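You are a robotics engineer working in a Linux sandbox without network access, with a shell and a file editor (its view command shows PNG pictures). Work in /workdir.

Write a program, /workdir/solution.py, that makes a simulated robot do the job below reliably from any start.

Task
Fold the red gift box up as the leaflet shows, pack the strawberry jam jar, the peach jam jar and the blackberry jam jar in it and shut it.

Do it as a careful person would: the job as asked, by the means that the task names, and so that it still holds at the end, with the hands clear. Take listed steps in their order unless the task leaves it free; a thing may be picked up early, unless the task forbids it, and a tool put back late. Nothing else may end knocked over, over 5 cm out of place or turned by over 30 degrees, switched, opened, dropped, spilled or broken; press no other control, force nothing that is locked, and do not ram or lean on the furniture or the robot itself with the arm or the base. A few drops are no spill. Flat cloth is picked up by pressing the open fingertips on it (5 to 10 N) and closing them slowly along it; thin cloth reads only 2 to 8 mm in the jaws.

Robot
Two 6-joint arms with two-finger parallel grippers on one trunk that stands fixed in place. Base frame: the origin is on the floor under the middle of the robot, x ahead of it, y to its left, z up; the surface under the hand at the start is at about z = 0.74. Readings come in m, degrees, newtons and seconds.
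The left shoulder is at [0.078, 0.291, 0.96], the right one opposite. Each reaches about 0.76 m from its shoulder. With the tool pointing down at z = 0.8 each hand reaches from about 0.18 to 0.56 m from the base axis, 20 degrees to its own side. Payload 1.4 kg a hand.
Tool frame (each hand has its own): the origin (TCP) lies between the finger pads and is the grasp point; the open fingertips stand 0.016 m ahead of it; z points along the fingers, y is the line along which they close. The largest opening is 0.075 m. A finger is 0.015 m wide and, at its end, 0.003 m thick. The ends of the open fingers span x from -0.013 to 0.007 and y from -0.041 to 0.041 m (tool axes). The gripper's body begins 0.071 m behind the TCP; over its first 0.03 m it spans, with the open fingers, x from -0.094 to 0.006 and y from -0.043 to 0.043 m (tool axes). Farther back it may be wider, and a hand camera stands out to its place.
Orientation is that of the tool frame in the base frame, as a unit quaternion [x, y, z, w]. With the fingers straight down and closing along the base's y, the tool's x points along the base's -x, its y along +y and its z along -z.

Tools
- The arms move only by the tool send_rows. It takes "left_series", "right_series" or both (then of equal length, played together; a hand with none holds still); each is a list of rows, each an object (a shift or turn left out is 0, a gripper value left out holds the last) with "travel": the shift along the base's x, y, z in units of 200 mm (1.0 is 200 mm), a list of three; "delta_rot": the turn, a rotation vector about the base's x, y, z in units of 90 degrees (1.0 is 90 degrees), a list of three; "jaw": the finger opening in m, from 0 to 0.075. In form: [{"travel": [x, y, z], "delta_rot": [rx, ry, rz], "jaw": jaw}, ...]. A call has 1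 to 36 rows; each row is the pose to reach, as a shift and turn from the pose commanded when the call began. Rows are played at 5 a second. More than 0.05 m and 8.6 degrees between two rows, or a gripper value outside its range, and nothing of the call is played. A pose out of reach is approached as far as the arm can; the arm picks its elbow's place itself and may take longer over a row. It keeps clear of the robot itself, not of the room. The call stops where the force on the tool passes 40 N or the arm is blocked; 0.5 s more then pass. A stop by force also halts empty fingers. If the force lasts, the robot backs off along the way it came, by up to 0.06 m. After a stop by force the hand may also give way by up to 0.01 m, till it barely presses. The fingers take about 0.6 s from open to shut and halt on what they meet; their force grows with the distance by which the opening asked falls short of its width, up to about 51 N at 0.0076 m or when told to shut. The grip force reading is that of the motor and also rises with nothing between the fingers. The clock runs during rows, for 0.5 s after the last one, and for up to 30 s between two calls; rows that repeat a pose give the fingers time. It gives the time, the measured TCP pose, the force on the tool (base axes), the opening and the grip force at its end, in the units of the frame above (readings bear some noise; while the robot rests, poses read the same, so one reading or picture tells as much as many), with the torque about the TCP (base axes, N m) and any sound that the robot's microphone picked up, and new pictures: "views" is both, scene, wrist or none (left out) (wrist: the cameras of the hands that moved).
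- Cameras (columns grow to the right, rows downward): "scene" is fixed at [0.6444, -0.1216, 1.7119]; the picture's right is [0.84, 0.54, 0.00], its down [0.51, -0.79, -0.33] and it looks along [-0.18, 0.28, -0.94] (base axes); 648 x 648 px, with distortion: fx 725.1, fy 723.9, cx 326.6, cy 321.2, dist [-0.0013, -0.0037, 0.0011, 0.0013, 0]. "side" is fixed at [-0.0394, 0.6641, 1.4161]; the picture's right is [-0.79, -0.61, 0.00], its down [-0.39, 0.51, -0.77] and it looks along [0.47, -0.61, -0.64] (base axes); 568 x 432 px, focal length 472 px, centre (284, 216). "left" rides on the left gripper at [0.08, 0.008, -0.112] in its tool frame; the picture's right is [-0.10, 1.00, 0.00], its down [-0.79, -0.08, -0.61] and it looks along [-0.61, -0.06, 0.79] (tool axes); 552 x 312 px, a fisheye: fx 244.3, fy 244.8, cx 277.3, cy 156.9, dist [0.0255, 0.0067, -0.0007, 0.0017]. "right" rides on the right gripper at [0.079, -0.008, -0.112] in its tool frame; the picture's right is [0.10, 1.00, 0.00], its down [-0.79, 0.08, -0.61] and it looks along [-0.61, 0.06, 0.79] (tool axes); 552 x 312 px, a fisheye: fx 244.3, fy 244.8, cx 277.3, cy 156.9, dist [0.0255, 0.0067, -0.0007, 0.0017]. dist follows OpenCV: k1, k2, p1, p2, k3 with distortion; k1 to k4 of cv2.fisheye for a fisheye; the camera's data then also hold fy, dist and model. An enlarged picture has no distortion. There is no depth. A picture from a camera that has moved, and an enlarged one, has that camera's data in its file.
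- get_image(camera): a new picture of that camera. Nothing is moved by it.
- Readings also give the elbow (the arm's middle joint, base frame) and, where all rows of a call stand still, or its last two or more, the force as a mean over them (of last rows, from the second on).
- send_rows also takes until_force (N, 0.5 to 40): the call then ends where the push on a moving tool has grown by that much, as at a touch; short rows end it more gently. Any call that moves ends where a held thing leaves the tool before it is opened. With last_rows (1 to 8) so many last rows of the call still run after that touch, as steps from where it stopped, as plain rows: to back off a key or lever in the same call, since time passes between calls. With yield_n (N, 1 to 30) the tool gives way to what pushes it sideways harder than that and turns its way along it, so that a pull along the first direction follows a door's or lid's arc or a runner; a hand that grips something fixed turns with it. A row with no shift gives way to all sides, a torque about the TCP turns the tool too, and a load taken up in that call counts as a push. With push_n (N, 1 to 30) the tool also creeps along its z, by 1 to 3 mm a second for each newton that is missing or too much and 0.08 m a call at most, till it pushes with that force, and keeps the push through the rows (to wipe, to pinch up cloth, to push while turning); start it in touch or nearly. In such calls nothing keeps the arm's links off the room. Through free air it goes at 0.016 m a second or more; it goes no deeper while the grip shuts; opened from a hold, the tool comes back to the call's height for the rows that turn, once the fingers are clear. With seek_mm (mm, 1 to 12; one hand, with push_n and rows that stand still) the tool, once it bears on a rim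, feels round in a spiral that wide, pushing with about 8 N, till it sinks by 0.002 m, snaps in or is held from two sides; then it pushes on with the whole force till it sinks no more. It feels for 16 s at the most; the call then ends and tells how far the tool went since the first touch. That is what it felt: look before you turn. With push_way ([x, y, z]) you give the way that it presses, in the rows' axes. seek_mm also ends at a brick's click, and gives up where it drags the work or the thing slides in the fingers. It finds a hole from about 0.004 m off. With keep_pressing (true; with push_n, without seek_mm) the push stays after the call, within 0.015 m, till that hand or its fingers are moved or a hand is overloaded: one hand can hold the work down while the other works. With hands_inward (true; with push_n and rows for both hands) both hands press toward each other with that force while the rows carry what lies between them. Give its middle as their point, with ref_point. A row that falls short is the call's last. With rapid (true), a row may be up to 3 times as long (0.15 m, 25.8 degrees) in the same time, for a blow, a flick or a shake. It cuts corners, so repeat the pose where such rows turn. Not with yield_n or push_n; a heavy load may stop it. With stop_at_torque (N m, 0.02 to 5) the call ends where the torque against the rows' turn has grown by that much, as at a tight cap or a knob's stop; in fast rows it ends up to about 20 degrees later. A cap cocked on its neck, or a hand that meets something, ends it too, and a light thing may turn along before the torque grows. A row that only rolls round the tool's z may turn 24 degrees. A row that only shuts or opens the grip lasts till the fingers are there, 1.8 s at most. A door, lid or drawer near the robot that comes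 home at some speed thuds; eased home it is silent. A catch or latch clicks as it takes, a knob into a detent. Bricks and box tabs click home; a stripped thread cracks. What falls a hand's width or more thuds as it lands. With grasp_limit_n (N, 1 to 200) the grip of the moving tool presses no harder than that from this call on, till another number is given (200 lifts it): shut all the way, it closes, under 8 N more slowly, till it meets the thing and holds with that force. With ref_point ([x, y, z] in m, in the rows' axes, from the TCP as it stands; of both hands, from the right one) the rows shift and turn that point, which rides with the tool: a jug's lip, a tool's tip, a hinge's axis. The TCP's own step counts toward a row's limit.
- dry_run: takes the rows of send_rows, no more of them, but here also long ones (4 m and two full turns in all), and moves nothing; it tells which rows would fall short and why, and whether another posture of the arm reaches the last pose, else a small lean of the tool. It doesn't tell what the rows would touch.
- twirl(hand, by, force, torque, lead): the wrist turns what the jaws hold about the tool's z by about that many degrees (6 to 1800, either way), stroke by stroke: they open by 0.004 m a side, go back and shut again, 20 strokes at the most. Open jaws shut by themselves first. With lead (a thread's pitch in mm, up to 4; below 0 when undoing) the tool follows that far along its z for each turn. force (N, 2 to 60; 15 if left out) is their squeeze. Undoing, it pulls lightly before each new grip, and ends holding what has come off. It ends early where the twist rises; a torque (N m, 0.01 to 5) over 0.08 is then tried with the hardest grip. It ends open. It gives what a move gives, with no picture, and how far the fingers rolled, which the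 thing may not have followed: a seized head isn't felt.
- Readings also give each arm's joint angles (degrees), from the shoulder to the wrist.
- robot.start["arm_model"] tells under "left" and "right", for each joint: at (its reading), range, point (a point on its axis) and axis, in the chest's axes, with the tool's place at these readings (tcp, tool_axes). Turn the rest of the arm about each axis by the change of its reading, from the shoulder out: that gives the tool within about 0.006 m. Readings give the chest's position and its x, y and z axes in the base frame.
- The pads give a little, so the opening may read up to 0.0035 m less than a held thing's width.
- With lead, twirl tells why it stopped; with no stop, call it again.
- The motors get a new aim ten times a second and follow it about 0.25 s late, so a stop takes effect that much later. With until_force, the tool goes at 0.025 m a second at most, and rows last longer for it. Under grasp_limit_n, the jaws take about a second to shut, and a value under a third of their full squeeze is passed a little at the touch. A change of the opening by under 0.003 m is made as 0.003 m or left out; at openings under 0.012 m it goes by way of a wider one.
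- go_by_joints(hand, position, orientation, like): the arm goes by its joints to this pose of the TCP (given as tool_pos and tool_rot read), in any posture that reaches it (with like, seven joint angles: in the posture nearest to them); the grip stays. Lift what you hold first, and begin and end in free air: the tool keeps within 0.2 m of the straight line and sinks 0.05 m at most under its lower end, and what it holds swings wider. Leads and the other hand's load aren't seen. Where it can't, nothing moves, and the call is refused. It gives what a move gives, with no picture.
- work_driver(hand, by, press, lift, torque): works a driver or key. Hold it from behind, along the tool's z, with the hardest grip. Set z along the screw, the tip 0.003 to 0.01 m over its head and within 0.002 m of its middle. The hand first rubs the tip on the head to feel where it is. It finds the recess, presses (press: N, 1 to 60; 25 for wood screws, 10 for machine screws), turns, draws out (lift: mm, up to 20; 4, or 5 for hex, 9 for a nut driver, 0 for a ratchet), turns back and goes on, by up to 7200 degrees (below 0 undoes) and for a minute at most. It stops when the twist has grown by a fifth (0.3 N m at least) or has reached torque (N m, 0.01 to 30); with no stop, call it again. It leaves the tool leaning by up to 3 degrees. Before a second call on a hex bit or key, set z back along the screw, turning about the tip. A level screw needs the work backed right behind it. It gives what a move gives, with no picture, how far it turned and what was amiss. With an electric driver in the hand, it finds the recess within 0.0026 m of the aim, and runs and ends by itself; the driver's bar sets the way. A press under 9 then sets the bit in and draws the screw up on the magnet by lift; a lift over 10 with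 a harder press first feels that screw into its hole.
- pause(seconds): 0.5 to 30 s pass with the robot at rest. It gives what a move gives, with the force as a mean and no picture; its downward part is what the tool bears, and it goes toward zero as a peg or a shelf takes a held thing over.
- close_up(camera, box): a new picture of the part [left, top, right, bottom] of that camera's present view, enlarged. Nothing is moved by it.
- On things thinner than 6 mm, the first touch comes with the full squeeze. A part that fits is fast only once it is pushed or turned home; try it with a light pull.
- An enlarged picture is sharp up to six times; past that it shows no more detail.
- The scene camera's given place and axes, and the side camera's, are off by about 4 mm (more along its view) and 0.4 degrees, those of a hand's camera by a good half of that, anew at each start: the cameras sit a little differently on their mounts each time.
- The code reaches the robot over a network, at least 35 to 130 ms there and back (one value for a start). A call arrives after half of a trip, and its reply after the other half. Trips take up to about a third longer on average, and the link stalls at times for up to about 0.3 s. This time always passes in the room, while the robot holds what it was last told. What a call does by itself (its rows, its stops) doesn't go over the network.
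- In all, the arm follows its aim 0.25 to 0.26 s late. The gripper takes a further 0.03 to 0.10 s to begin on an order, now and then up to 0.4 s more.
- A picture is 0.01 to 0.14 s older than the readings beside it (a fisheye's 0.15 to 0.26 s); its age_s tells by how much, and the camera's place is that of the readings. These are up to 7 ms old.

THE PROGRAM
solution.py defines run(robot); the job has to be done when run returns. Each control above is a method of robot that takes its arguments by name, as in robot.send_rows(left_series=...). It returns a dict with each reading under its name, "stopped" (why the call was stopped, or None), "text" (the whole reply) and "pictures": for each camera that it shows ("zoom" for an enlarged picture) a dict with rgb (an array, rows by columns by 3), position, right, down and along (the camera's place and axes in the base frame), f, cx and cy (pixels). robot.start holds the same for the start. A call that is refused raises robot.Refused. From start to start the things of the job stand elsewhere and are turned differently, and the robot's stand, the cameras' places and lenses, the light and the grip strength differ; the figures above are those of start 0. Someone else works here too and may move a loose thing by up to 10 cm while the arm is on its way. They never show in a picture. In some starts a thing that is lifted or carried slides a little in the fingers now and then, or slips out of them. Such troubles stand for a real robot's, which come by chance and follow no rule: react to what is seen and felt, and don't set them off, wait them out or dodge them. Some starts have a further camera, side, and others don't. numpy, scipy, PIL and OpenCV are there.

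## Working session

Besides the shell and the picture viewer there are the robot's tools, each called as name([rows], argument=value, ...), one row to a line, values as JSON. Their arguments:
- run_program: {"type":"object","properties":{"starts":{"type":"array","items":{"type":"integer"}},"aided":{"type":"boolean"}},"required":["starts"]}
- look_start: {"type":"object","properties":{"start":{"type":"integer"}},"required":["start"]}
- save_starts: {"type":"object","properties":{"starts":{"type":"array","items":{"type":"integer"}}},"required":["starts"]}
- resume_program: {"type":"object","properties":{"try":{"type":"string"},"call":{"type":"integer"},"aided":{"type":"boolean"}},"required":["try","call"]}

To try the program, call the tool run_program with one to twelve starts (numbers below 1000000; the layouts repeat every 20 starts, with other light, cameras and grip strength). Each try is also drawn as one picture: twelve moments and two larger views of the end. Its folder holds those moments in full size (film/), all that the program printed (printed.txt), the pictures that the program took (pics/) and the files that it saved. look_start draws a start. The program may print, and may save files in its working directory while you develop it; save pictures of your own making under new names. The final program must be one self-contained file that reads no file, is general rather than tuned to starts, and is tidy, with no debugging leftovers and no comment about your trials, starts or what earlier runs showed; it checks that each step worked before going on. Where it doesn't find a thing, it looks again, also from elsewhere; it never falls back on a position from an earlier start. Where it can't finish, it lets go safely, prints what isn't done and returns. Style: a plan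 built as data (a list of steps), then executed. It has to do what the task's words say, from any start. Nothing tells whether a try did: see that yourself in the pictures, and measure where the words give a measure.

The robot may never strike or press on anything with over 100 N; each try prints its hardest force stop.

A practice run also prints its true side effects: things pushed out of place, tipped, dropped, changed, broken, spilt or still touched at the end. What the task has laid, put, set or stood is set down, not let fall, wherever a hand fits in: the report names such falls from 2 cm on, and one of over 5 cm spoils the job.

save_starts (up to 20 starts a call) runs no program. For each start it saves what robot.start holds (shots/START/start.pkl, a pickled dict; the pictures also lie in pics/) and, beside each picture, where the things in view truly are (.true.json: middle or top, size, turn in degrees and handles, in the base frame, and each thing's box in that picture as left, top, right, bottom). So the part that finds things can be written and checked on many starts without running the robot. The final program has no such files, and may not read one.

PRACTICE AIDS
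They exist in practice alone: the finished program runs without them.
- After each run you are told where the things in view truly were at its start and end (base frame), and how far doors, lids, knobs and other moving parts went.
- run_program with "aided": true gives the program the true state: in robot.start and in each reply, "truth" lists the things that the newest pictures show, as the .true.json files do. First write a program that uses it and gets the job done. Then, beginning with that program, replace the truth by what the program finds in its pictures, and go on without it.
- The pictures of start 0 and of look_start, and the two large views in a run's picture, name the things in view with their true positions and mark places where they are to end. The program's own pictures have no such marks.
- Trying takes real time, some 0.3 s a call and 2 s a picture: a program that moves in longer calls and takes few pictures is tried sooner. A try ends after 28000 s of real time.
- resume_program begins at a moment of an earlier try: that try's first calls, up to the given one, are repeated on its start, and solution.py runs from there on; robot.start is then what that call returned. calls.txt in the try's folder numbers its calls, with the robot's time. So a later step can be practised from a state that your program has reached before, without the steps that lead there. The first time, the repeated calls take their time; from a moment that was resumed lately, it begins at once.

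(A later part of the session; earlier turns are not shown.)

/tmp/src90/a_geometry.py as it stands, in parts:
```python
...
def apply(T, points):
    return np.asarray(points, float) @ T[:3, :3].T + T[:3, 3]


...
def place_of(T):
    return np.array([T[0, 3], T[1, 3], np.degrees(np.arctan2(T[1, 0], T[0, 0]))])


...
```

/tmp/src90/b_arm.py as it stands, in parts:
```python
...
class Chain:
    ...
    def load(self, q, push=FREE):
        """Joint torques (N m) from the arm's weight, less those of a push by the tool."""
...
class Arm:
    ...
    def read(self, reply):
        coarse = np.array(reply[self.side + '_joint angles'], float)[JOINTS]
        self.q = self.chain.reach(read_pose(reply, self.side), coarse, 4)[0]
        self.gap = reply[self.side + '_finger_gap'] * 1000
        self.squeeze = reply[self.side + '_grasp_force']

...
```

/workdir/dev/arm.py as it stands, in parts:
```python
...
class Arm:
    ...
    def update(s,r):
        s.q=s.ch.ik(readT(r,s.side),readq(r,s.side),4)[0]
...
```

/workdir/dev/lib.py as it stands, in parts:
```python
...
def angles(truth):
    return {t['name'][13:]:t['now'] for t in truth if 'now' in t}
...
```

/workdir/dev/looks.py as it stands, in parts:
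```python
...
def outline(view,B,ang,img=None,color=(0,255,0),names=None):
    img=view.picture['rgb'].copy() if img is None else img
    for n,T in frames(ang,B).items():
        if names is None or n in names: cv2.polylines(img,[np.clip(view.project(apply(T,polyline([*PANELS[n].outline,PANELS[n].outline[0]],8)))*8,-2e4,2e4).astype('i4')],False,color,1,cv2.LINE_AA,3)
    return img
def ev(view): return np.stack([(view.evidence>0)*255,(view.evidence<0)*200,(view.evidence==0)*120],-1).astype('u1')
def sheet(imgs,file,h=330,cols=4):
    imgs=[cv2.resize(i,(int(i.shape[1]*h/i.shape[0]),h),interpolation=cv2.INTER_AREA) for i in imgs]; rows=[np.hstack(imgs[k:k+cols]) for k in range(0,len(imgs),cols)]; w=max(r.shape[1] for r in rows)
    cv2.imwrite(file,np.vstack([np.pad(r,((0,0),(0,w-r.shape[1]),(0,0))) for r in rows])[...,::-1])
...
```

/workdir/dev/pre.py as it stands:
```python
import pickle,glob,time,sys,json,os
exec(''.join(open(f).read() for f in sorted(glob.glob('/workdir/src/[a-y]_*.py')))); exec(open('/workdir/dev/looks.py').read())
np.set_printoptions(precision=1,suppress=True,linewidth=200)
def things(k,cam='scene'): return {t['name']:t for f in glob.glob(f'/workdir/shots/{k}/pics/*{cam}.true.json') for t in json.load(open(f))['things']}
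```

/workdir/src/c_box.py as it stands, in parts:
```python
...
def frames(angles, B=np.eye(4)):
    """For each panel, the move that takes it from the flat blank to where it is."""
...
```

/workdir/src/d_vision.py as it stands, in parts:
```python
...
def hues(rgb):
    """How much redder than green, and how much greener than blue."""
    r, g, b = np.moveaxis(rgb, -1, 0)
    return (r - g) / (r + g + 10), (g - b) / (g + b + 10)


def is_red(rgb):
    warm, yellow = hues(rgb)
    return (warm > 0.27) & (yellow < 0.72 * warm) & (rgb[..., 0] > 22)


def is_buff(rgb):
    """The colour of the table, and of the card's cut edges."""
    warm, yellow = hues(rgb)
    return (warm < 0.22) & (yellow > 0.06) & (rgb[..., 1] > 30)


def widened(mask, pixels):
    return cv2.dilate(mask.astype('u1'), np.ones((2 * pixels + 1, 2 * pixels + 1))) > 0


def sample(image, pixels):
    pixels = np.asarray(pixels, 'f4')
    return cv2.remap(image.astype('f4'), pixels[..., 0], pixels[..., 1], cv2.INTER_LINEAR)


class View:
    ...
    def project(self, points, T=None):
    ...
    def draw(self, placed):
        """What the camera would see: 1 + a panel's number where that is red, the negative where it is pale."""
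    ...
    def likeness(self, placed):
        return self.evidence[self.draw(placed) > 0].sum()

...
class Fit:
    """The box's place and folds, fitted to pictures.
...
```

```bash
cd /workdir; cat src/j_sides.py
```

```text
# ---------------------------------------------------------------- the side walls

UNROLLED = 52, 53, 60       # how the outer wall, its top and the inner wall stand when the tab has not caught


def side_axes(e, tilt, sweep):
    """Tool axes for work on a side wall: tilted outward, and reaching in from the front by sweep."""
    return rot(e * Y, tilt) @ lean(Y, sweep, -Y)


def outward(e, angle):
    """The direction that rises by an angle from pointing out of the box's end."""
    return np.array([e * cos(angle), 0, sin(angle)])


def scoop(e, outer, fold, tilt, lap, off=0):
    """The outer finger under the inner wall's free edge, lapping it by lap."""
    top = np.interp(fold, [20, 55], [0, 10])
    crease, along, normal = face('inner' + END[e], side_folds(e, outer, top, fold - top))
    R, up = side_axes(e, tilt, 15), outward(e, 90 - tilt)
    tip = crease + 58 * along - CARD / 2 * normal - lap * (up if up @ normal > 0 else along)
    return at(tip + off * outward(e, -tilt) - 12 * Y, R, fingertip(R, e * X, 60), jaw=60)


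def deep_pinch(e, outer, slope, gap, beyond=0.5, off=0, down=0):
    """The fingers astride the inner wall and the wall's top, their ends at the outer wall's top crease."""
    crease, along, _ = face('outer' + END[e], {'outer' + END[e]: outer})
    R = side_axes(e, 90 - slope, 23)
    tip = crease + 58.5 * along + beyond * outward(e, slope) + (CARD / 2 + off) * outward(e, slope - 90)
    return at(tip - 12 * Y, R, fingertip(R, e * X, max(gap, CARD), 6), -down * Z, gap)


def prop(e, outer, tilt, gap, lap, sweep=35, inward=0, down=0, jaw=None):
    """The outer fingertip on the outer wall, lap below its top."""
    crease, along, normal = face('outer' + END[e], {'outer' + END[e]: outer})
    R, up = side_axes(e, tilt, sweep), outward(e, 90 - tilt)
    tip = crease + 59 * along - CARD / 2 * normal - lap * (up if up @ normal > 0 else along)
    return at(tip - 9 * Y, R, fingertip(R, e * X, gap, 6), inward * normal - down * Z, gap if jaw is None else jaw)


def on_side(e, down=0, rock=0):
    """The rolled side wall in the fingers, which may be rocked inward."""
    return prop(e, 90 + rock, -rock, 9, 36, down=down, jaw=0)


def side_folds(e, outer, top, inner):
    return {'outer' + END[e]: outer, 'top' + END[e]: top, 'inner' + END[e]: inner}


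def rising(e, outer):
    """The open hand that pushes the outer wall up, with the inner wall between its fingers."""
    tilt, push = (np.interp(outer, [22, 30, 40, 55, 70, 80], values)
                  for values in ([23, 28, 38, 50, 58, 62], [0, 0, 0.5, 1, 2, 2.5]))
    return prop(e, outer, tilt, OPEN, 10, 25, push)


def before_roll(e, outer):
    aim = rising(e, max(outer - 3 * (outer > 25), 16))
    return Aim(shift(7 * outward(e, 23 - max(outer, 23))) @ aim.T @ shift(0, 0, 2), FREE, OPEN)


def crease_top(job, e):
    """Lift the side flap and crease it where the wall's top begins, so that it will roll over there."""
    def under_edge():
        outer = job.angles.get('outer' + END[e], 0)
        return scoop(e, outer, slope_of('inner' + END[e], job.angles) - outer - 4, 32, 16, off=5)
    hand = HAND_AT[e]
    clamp_front(job, -e)
    job.approach(hand, backed(under_edge(), 50))
    job.move(hand, [backed(under_edge(), 20)])
    job.rig.settle(hand)
    job.move(hand, [under_edge()], speed=8, rest=0)
    lifting = [scoop(e, outer, np.interp(outer, [0, 6], [32, 55]), 32, np.interp(outer, [0, 15], [17, 22]))
               for outer in (0, 3, 6, 15, 25, 40, 55, 70) if outer >= job.angles.get('outer' + END[e], 0)]
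    job.angles.update(side_folds(e, 21, 50, 18))
    job.move(hand, lifting, speed=10)
    job.move(hand, [scoop(e, 45, 35, 35, 30), deep_pinch(e, 42, 50, 60, 21, 3), deep_pinch(e, 42, 50, 60, off=2),
                    deep_pinch(e, 42, 48, 8, off=1)], speed=8)
    job.rig.settle(hand, 2)
    job.move(hand, [deep_pinch(e, 42, 46, 0)], rest=0)
    job.pinch(hand, 200)
    job.move(hand, [deep_pinch(e, outer, slope, 0, down=down) for outer, slope, down in
                    ((33, 65, 0.5), (20, 82, 1), (8, 95, 1.5), (2, 101, 1.5), (0, 105, 1.5))], speed=6, spin=4)
    job.move(hand, [deep_pinch(e, 30, 92, 0), prop(e, 28, 5, 30, 3, 23)], speed=8)
    job.move(hand, [backed(prop(e, 28, 5, 30, 3, 23), 85)], rest=0)


def roll_side(job, e):
    """Raise the outer wall and roll the inner one over the ears; keep hold of both."""
    hand, outer = HAND_AT[e], 'outer' + END[e]
    job.approach(hand, raised(backed(before_roll(e, job.angles[outer]), 45), 35))
    start, unrolled = before_roll(e, job.angles[outer]), prop(e, 52, 10, OPEN, 8)
    job.holds[hand] = Hold('side', [prop(e, 85, 5, 40, 25), unrolled, backed(unrolled, 70)], side_folds(e, *UNROLLED))
    job.move(hand, [backed(start, 40), start], speed=12, rest=0)
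    job.move(hand, [rising(e, angle) for angle in (22, 30, 40, 55, 70, 80, 88) if angle > job.angles[outer] - 8], speed=8)
    for tilt, gap, lap, sweep, inward, down in ((60, 46, 15, 28, 2.5, 2), (25, 46, 18, 35, 1.5, 2), (10, 43, 20, 37, 1, 1.5),
                                                (0, 30, 28, 36, 0, 1), (0, 20, 33, 35, 0, 0)):
        job.move(hand, [prop(e, 89, tilt, gap, lap, sweep, inward, down)], speed=4, rest=1)
        tip = apply(job.tool(hand), fingertip(side_axes(e, 0, 0), e * X, gap, 6))
        expect(job.arms[hand].gap < gap + 5 and tip[2] < 59, 'the inner wall does not roll over')


def squeeze_side(job, e):
    """Squeeze the inner wall flat against the ears; rock it to and fro while its tab catches on the base."""
    hand = HAND_AT[e]
    for _ in range(4):
        job.move(hand, [on_side(e, rock=7)], speed=4, grasp_limit_n=200)
        if job.arms[hand].gap < 10.5:
            break
        job.move(hand, [on_side(e)], speed=4)


def lock_side(job, e, clicks):
    """Draw the inner wall down in a light grip until its tab clicks into the slot; keep hold of it."""
    hand = HAND_AT[e]
    for (grip, down), rock in product(((7, 11), (4, 13), (10, 15), (6, 15)), (7, 0)):
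        if rock and job.rig.clicks == clicks:
            squeeze_side(job, e)
            job.pinch(hand, grip, 6, 14)
        if job.rig.clicks == clicks:
            job.move(hand, [on_side(e, down, rock)], speed=4, rest=4)
    expect(job.rig.clicks > clicks, 'the tab did not click')
    job.holds[hand] = Hold('side')
    note_locked(job, e)
    job.release(hand, 7)
    job.move(hand, [on_side(e)._replace(jaw=None)], speed=8)
    job.pinch(hand, 22, 6, 14)
    job.move(hand, [on_side(e, 8)], speed=4, rest=0)


def note_locked(job, e):
    folds = {**side_folds(e, 90, 84, 96), 'front': 89, 'back': 89, 'front ear' + END[e]: 90, 'back ear' + END[e]: 90}
    job.angles.update(folds)
    job.locked |= set(folds)


def is_locked(job, e):
    """Whether a side wall has clicked, or is seen to stay rolled in with no hand on it."""
    outer = 'outer' + END[e]
    if HAND_AT[e] not in job.holds and min(job.seen.get(outer, 0), job.angles[outer]) > 82:
        note_locked(job, e)
    return outer in job.locked


def on_lid_edge(e, back, lid, gap=0, pull=0, down=0):
    """The fingers astride a flat wing, their ends on the lid; they do not follow a lid that leans far back."""
    T, askew = frames({'back': back, 'lid': lid})['lid'], max(76 - back - lid, 0) * (gap > 0)
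    R = rot(X, back + lid + askew - 90) @ lean(-e * X, 65, e * X)
    return at(apply(T, (e * 62, 144, CARD / 2 - askew / 3)), R, TIP - 6 * X, T[:3, :3] @ [0, -down, pull], gap + askew)


def lid_hold(job, e):
    """The hold on the lid, which is left where the lid will stay by itself."""
    back = 89 if job.locked else 74
    way_out = [on_lid_edge(e, back, 0), on_lid_edge(e, back, 0, 40)]
    return Hold('lid', [*way_out, backed(way_out[-1], 92)], {'back': back, 'lid': 0})


def hold_lid(job, e):
    """Pinch the lid from one side, stand it and the back wall upright, and hold the box down by it."""
    def astride(gap=44):
        return on_lid_edge(e, job.angles['back'], job.angles['lid'], gap)
    hand = HAND_AT[e]
    stand_by(job, -e)
    job.approach(hand, backed(astride(), 80))
    job.holds[hand] = lid_hold(job, e)
    job.move(hand, [backed(astride(), 72), astride()], speed=12, rest=0)
    back = max(job.angles['back'], 76 - job.angles['lid'])
    job.angles['back'] = back
    job.move(hand, [astride(14)], speed=7)
    job.pinch(hand, 30)
    lid, pull = (0, 0) if job.locked else (2, 1.5)
    job.move(hand, [on_lid_edge(e, back + t * (90 - back), lid, 0, t * pull, 6) for t in (0.2, 0.4, 0.6, 0.8, 1)], speed=6)
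    job.angles.update(back=88, lid=2 * lid)


def build_side(job, e):
    """Roll a side wall in and lock it.  The first locks only with the front wall upright and the back wall held so."""
    other, first, clicks = HAND_AT[-e], not job.locked, job.rig.clicks
    if job.angles['front'] < 84 if first else job.holding(other) != 'side':
        clamp_front(job, -e)
    if first:
        hold_lid(job, -e)
    roll_side(job, e)
    lock_side(job, e, clicks)
    if first:
        job.holds[other] = lid_hold(job, -e)


def check_sides(job):
    """See that the side walls stay in with no hand on them."""
    for e in END:
        job.let_go(HAND_AT[e])
        job.seen.update(side_folds(e, *UNROLLED))
    job.locked.clear()
    job.look()
    standing = [e for e in END if job.angles['outer' + END[e]] > 76]
    for e in standing:
        note_locked(job, e)
    expect(len(standing) == 2, 'a side wall has come open again')
```

```bash
cd /workdir; grep -n "LOOK.*front" runs/092_start*/log.txt runs/089_start*/log.txt | cut -c1-120 | awk -F: '{print $1}' | uniq -c; grep -n "LOOK.*front\|^##" runs/092_start26/log.txt | sed -n 1,60p | cut -c1-120 | grep -B1 LOOK; cat > /tmp/s.py <<'E'
exec(open('/workdir/dev/pre.py').read())
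ims=[]
for n in (327,332,340):
    d=load(f'/workdir/runs/092_start26/look{n}.pkl')
    for v,m in zip(d['V'],d['masks']):
        m=np.unpackbits(m)[:v.evidence.size].reshape(v.evidence.shape)>0; v.evidence[(v.evidence<0)&~m]=0
    F=Fit(d['V'],*d['guess']); print(F.share,F.angles['front'],d['ang']['front'],d['guess'][1]['front'],F.doubts['front'],d['guess'][3])
    for v in d['V']: ims+=[outline(v,d['B'],d['ang'],outline(v,F.B,F.angles,names=('front',)),(0,200,255),('front',))]
sheet(ims,'/tmp/a.png',h=400,cols=3)
E
python3 /tmp/s.py
```

```text
      9 runs/092_start20/log.txt
      1 runs/092_start22/log.txt
     13 runs/092_start26/log.txt
      1 runs/092_start27/log.txt
      2 runs/092_start28/log.txt
      2 runs/092_start31/log.txt
      2 runs/092_start33/log.txt
      3 runs/092_start38/log.txt
      3 runs/089_start26/log.txt
      3 runs/089_start32/log.txt
      5 runs/089_start35/log.txt
      2 runs/089_start38/log.txt
      1 runs/089_start39/log.txt
123:## 2 lift the tuck flap off the table [395. 171. -24.]
141:   LOOK 211 [-0.4  0.3  0.1] 0.80 front:78-19 calls 2
--
180:## 3 lift the left side flap off the table [385. 219. -89.]
182:   LOOK 261 [-0.2 -0.3  0. ] 0.73 front:71-7 calls 2
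199:   LOOK 279 [ 0.  -0.6  0.7] 0.75 front:71-8 calls 2
201:## 3 fold the right back ear in [384. 222. -90.]
209:   LOOK 291 [-0.5 -0.1  0.9] 0.73 front:90-25 calls 2
213:   LOOK 296 [0.  0.2 0.4] 0.83 front:90-21 calls 2
215:## 3 fold the right front ear in [383. 222. -90.]
217:   LOOK 300 [0.3 0.2 0.4] 0.78 front:90-29 calls 2
221:   LOOK 305 [-0.5  0.  -0.1] 0.83 front:90-21 calls 2
223:## 3 crease the right side flap [384. 223. -89.]
225:   LOOK 309 [-0.3 -0.1 -0.1] 0.82 front:90-21 calls 2
236:   LOOK 321 [ 0.  -0.4  0.4] 0.68 front:90-34 calls 2
238:## 4 move the box to where the hands can work on it [385. 223. -89.]
243:   LOOK 327 [-0.8  0.2  0.3] 0.70 front:86-17 calls 1
245:## 4 fold the left back ear in [389. 203. -89.]
248:   LOOK 332 [-1.1  0.   0.2] 0.73 front:86-17 calls 2
254:   LOOK 340 [-0.7 -0.5  0.5] 0.77 front:83-15 calls 2
257:## 4 move the box to where the hands can work on it [408. 236. -90.]
260:   LOOK 345 [-0.1 -0.2  0.6] 0.89 front:83-11 calls 2
0.7222222222222222 68.99967366482491 86.0 56.44615662807578 0.26225406584784544 {}
0.7549295774647887 69.09901599602424 86.0 69.09680719833405 0.1693131809581286 {}
0.8 67.52991434646601 83.2 69.49489005009211 0.14429583888505623 {}
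```

View /tmp/a.png

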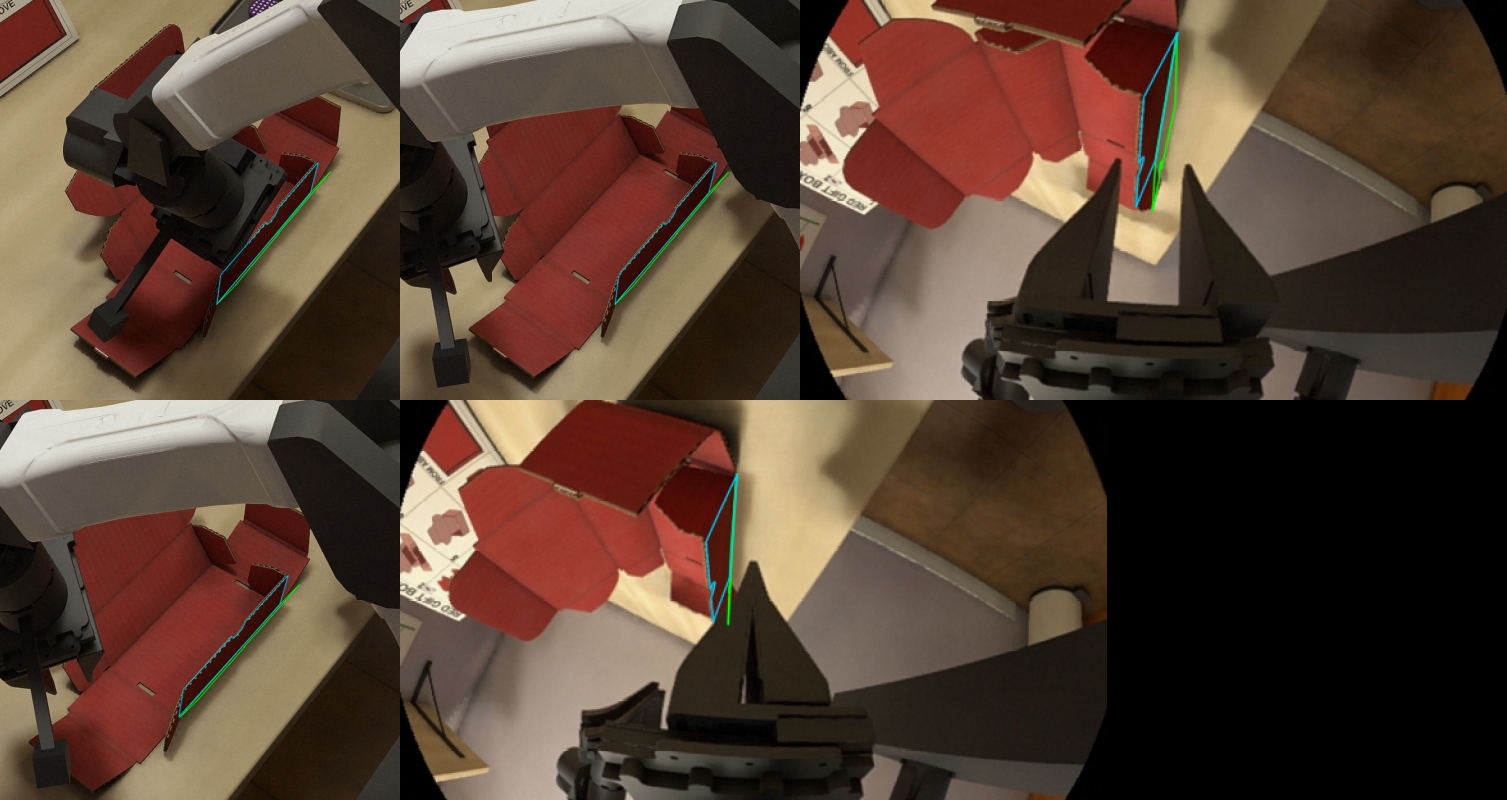

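```bash
cd /workdir; cat > /tmp/s.py <<'E'
exec(open('/workdir/dev/pre.py').read())
ims=[]
for n in ('26/look291','26/look296','26/look332','20/look296','20/look257'):
    d=load(f'/workdir/runs/092_start{n}.pkl')
    for v,m in zip(d['V'],d['masks']):
        m=np.unpackbits(m)[:v.evidence.size].reshape(v.evidence.shape)>0; v.evidence[(v.evidence<0)&~m]=0
    F=Fit(d['V'],*d['guess']); print(n,'%.2f'%F.share,F.angles['front'],d['ang']['front'],d['guess'][1]['front'],d['guess'][3])
    for v in d['V']:
        l=np.array([v.likeness(frames({**F.angles,'front':a},F.B)) for a in range(54,100,3)]); print((l-l.max()).astype(int))
    v=d['V'][0]; u=v.project(apply(d['B'],[[0,-50,30]]))[0].astype(int); s=np.s_[max(u[1]-130,0):u[1]+130,max(u[0]-130,0):u[0]+130]
    ims+=[v.picture['rgb'][s],ev(v)[s]]
sheet(ims,'/tmp/a.png',h=380,cols=4)
E
python3 /tmp/s.py
```

```text
26/look291 0.73 63.68913460440998 90.0 90 {'front': np.float64(68.38277992839909)}
[ -734  -365   -87     0  -155  -572 -1899 -1978 -1856 -1678 -1652 -1442 -1203 -1484 -1485 -1410]
[0 0 0 0 0 0 0 0 0 0 0 0 0 0 0 0]
26/look296 0.70 63.60625781591399 90.2 64.95945395191146 {'back earR': 0}
[ -701  -335   -40     0  -195  -609 -1935 -1944 -1846 -1657 -1618 -1400 -1170 -1429 -1430 -1379]
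[   0 -598 -606 -683 -670 -645 -585 -529 -515 -526 -534 -553 -465 -455 -494 -492]
26/look332 0.75 69.09901599602424 86.0 69.09680719833405 {}
[-5720 -4465 -3298 -2102 -1033     0 -1672 -1774 -1778 -1785 -1221  -432 -1756 -1721 -1716 -1626]
[-2409 -2036 -1671 -1303  -886  -515  -226  -189  -390  -383  -268     0  -399  -388  -397  -363]
20/look296 0.74 52.84784624158521 89.3 71.02398201024135 {'back earL': 0}
[  -67     0   -16   -78  -186 -1001 -1312  -862  -843  -740  -626  -590  -604  -539  -497  -391]
[   0 -603 -685 -730 -701 -681 -624 -564 -527 -546 -543 -546 -420 -552 -531 -468]
20/look257 0.84 68.6063634503161 90.5 68.15183354425197 {'front earR': 0}
[ -708  -442  -217   -65     0  -155 -1464 -1332 -1189 -1033  -944  -697  -475  -637  -688  -639]
[-1437 -1335 -1240 -1128 -1022  -926  -810  -667  -537  -378  -263  -124     0   -58  -214  -358]
```

View /tmp/a.png

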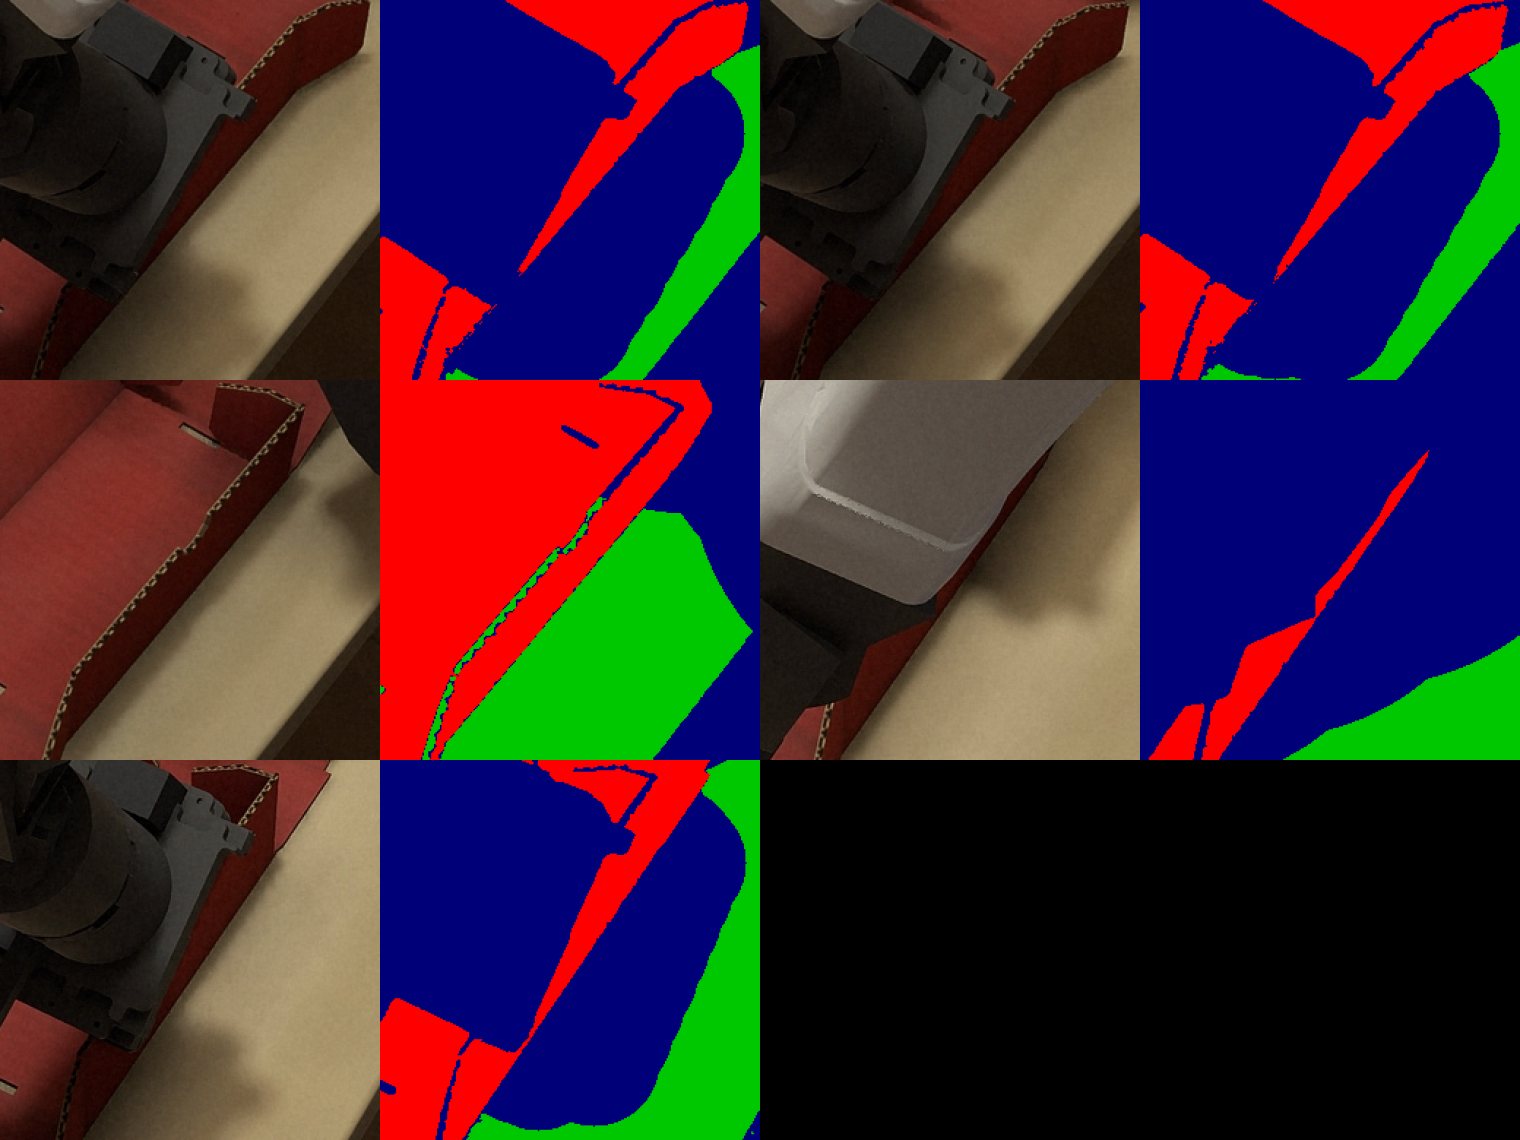

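```bash
cd /workdir; cat > /tmp/s.py <<'E'
exec(open('/workdir/dev/pre.py').read())
import random
random.seed(1); worst=[]
for run in sorted(glob.glob('/workdir/runs/092_start*'))+sorted(glob.glob('/workdir/runs/089_start*')):
    fs=sorted(glob.glob(run+'/look*.pkl')); fs=[f for f in fs if int(f[-7:-4])<450]
    out={False:[],True:[]}
    for f in random.sample(fs,min(10,len(fs))):
        d=load(f)
        ang={**d['guess'][1]}; ang.update({k:v for k,v in d['ang'].items() if k in d['fresh'] and k in ang and k[:3] not in('top','inn')})
        for v in d['V']:
            lab=v.draw(frames(ang,d['B'])); ins=~widened(lab<=0,5)&~widened(is_red(v.rgb),4); w,y=hues(v.rgb); g=v.rgb[...,1]; b=is_buff(v.rgb)
            out[v.is_on_hand].append([ins.sum(),(ins&b).sum(),(ins&b&(y>.11)).sum(),(ins&b&(y>.11)&(g>60)).sum()])
    print(run[-11:],*[(np.sum(out[k],0)[1:]/np.sum(out[k],0)[0]*100).round().astype(int) for k in (False,True)])
E
python3 /tmp/s.py
```

```text
092_start20 [8 2 0] [9 9 4]
092_start22 [19  8  5] [10  3  1]
092_start26 [21  3  0] [5 4 0]
092_start27 [20  1  0] [50 40  0]
092_start28 [4 0 0] [6 5 2]
092_start30 [2 0 0] [18  5  1]
092_start31 [0 0 0] [1 0 0]
092_start32 [15  0  0] [34 29 18]
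092_start33 [2 0 0] [17  9  4]
092_start36 [3 0 0] [8 7 0]
092_start37 [12  0  0] [34 25  0]
092_start38 [33  2  0] [7 1 0]
089_start21 [31  0  0] [26 11  4]
089_start23 [37  3  3] [21 15  8]
089_start24 [3 0 0] [12  8  7]
089_start25 [1 0 0] [36 24  4]
089_start26 [44  3  0] [10  3  0]
089_start28 [2 0 0] [11  8  0]
089_start29 [11  4  0] [52 47  0]
089_start32 [1 0 0] [10  7  0]
089_start34 [21 11  1] [20  8  2]
089_start35 [5 1 1] [23  5  4]
089_start38 [44  2  0] [4 2 0]
089_start39 [4 0 0] [60 27  0]
```

```bash
cd /workdir; cat > dev/t_looks.py <<'E'
exec(open('/workdir/dev/pre.py').read())
import random
mode=sys.argv[1]
fs=sorted(glob.glob('/workdir/runs/092_start*/look*.pkl')+glob.glob('/workdir/runs/089_start*/look*.pkl')); fs=[f for f in fs if 'start27' not in f or int(f[-7:-4])<450]; random.seed(2); fs=random.sample(fs,420); out=[]; C=Counter(); L=[]
for f in fs:
    d=load(f)
    if d['step']>7: continue
    for v,m in zip(d['V'],d['masks']):
        m=np.unpackbits(m)[:v.evidence.size].reshape(v.evidence.shape)>0
        plain=(hues(v.rgb)[1]>0.115)&(v.rgb[...,1]>60) if 'p' in mode else False
        red=v.evidence>0
        v.evidence[(v.evidence<0)&~m&~plain]=0
        if 'l' in mode:
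            k=7 if v.is_on_hand else 9
            v.evidence[(cv2.morphologyEx(red.astype('u1'),cv2.MORPH_CLOSE,np.ones((k,k)))>0)&~red]=-1.5
    place,angles,doubts,former=d['guess']
    angles={k:(d['ang'][k] if k in d['fresh'] and k[:3] not in ('top','inn') and abs(a-d['ang'][k])>12 and k not in former else a) for k,a in angles.items()}
    F=Fit(d['V'],place,angles,doubts,former); e=place_of(inv(d['B'])@F.B)
    bad={k:v-d['ang'][k] for k,v in F.angles.items() if k in d['fresh'] and k[:3] not in ('top','inn')}
    out.append([norm(e[:2]),abs(e[2]),F.share,max(map(abs,bad.values()),default=0)])
    for k,v in bad.items():
        if abs(v)>8: C[k]+=1; L.append('%s %s %.0f%+.0f'%(d['name'],k,d['ang'][k],v))
out=np.array(out); np.set_printoptions(precision=2); print(mode,np.percentile(out,[5,50,90,97],axis=0).T.round(2).tolist(),sum(C.values()),dict(C))
open('/tmp/L_'+mode,'w').write('\n'.join(sorted(L)))
E
export OMP_NUM_THREADS=1; time (python3 dev/t_looks.py o > /tmp/o1 2>&1 & python3 dev/t_looks.py p > /tmp/o2 2>&1; wait;  python3 dev/t_looks.py l > /tmp/o3 2>&1 & python3 dev/t_looks.py pl > /tmp/o4 2>&1; wait); cat /tmp/o[1-4]
```

```text
/workdir/dev/t_looks.py:12: DeprecationWarning: Bitwise inversion '~' on bool is deprecated and will be removed in Python 3.16. This returns the bitwise inversion of the underlying int object and is usually not what you expect from negating a bool. Use the 'not' operator for boolean negation or ~int(x) if you really want the bitwise inversion of the underlying int.
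  v.evidence[(v.evidence<0)&~m&~plain]=0
o [[0.27, 0.84, 1.53, 2.47], [0.02, 0.29, 0.72, 0.87], [0.69, 0.83, 0.91, 0.94], [0.21, 1.34, 3.67, 5.91]] 9 {'wingR': 3, 'front': 3, 'lid': 1, 'tuck': 2}
p [[0.26, 0.83, 1.53, 2.47], [0.02, 0.29, 0.73, 0.87], [0.69, 0.83, 0.91, 0.94], [0.21, 1.34, 3.74, 6.49]] 10 {'wingR': 2, 'front': 4, 'lid': 1, 'tuck': 2, 'back earR': 1}
/workdir/dev/t_looks.py:12: DeprecationWarning: Bitwise inversion '~' on bool is deprecated and will be removed in Python 3.16. This returns the bitwise inversion of the underlying int object and is usually not what you expect from negating a bool. Use the 'not' operator for boolean negation or ~int(x) if you really want the bitwise inversion of the underlying int.
  v.evidence[(v.evidence<0)&~m&~plain]=0
l [[0.26, 0.83, 1.55, 2.69], [0.02, 0.29, 0.73, 0.86], [0.67, 0.83, 0.91, 0.94], [0.2, 1.32, 3.4, 5.05]] 7 {'wingR': 3, 'front': 2, 'lid': 1, 'tuck': 1}
pl [[0.26, 0.83, 1.56, 2.69], [0.02, 0.29, 0.72, 0.86], [0.68, 0.83, 0.91, 0.94], [0.21, 1.32, 3.45, 5.17]] 7 {'wingR': 2, 'front': 2, 'lid': 1, 'back earR': 1, 'tuck': 1}
real	6m28.657s
user	12m14.872s
sys	0m0.820s
```

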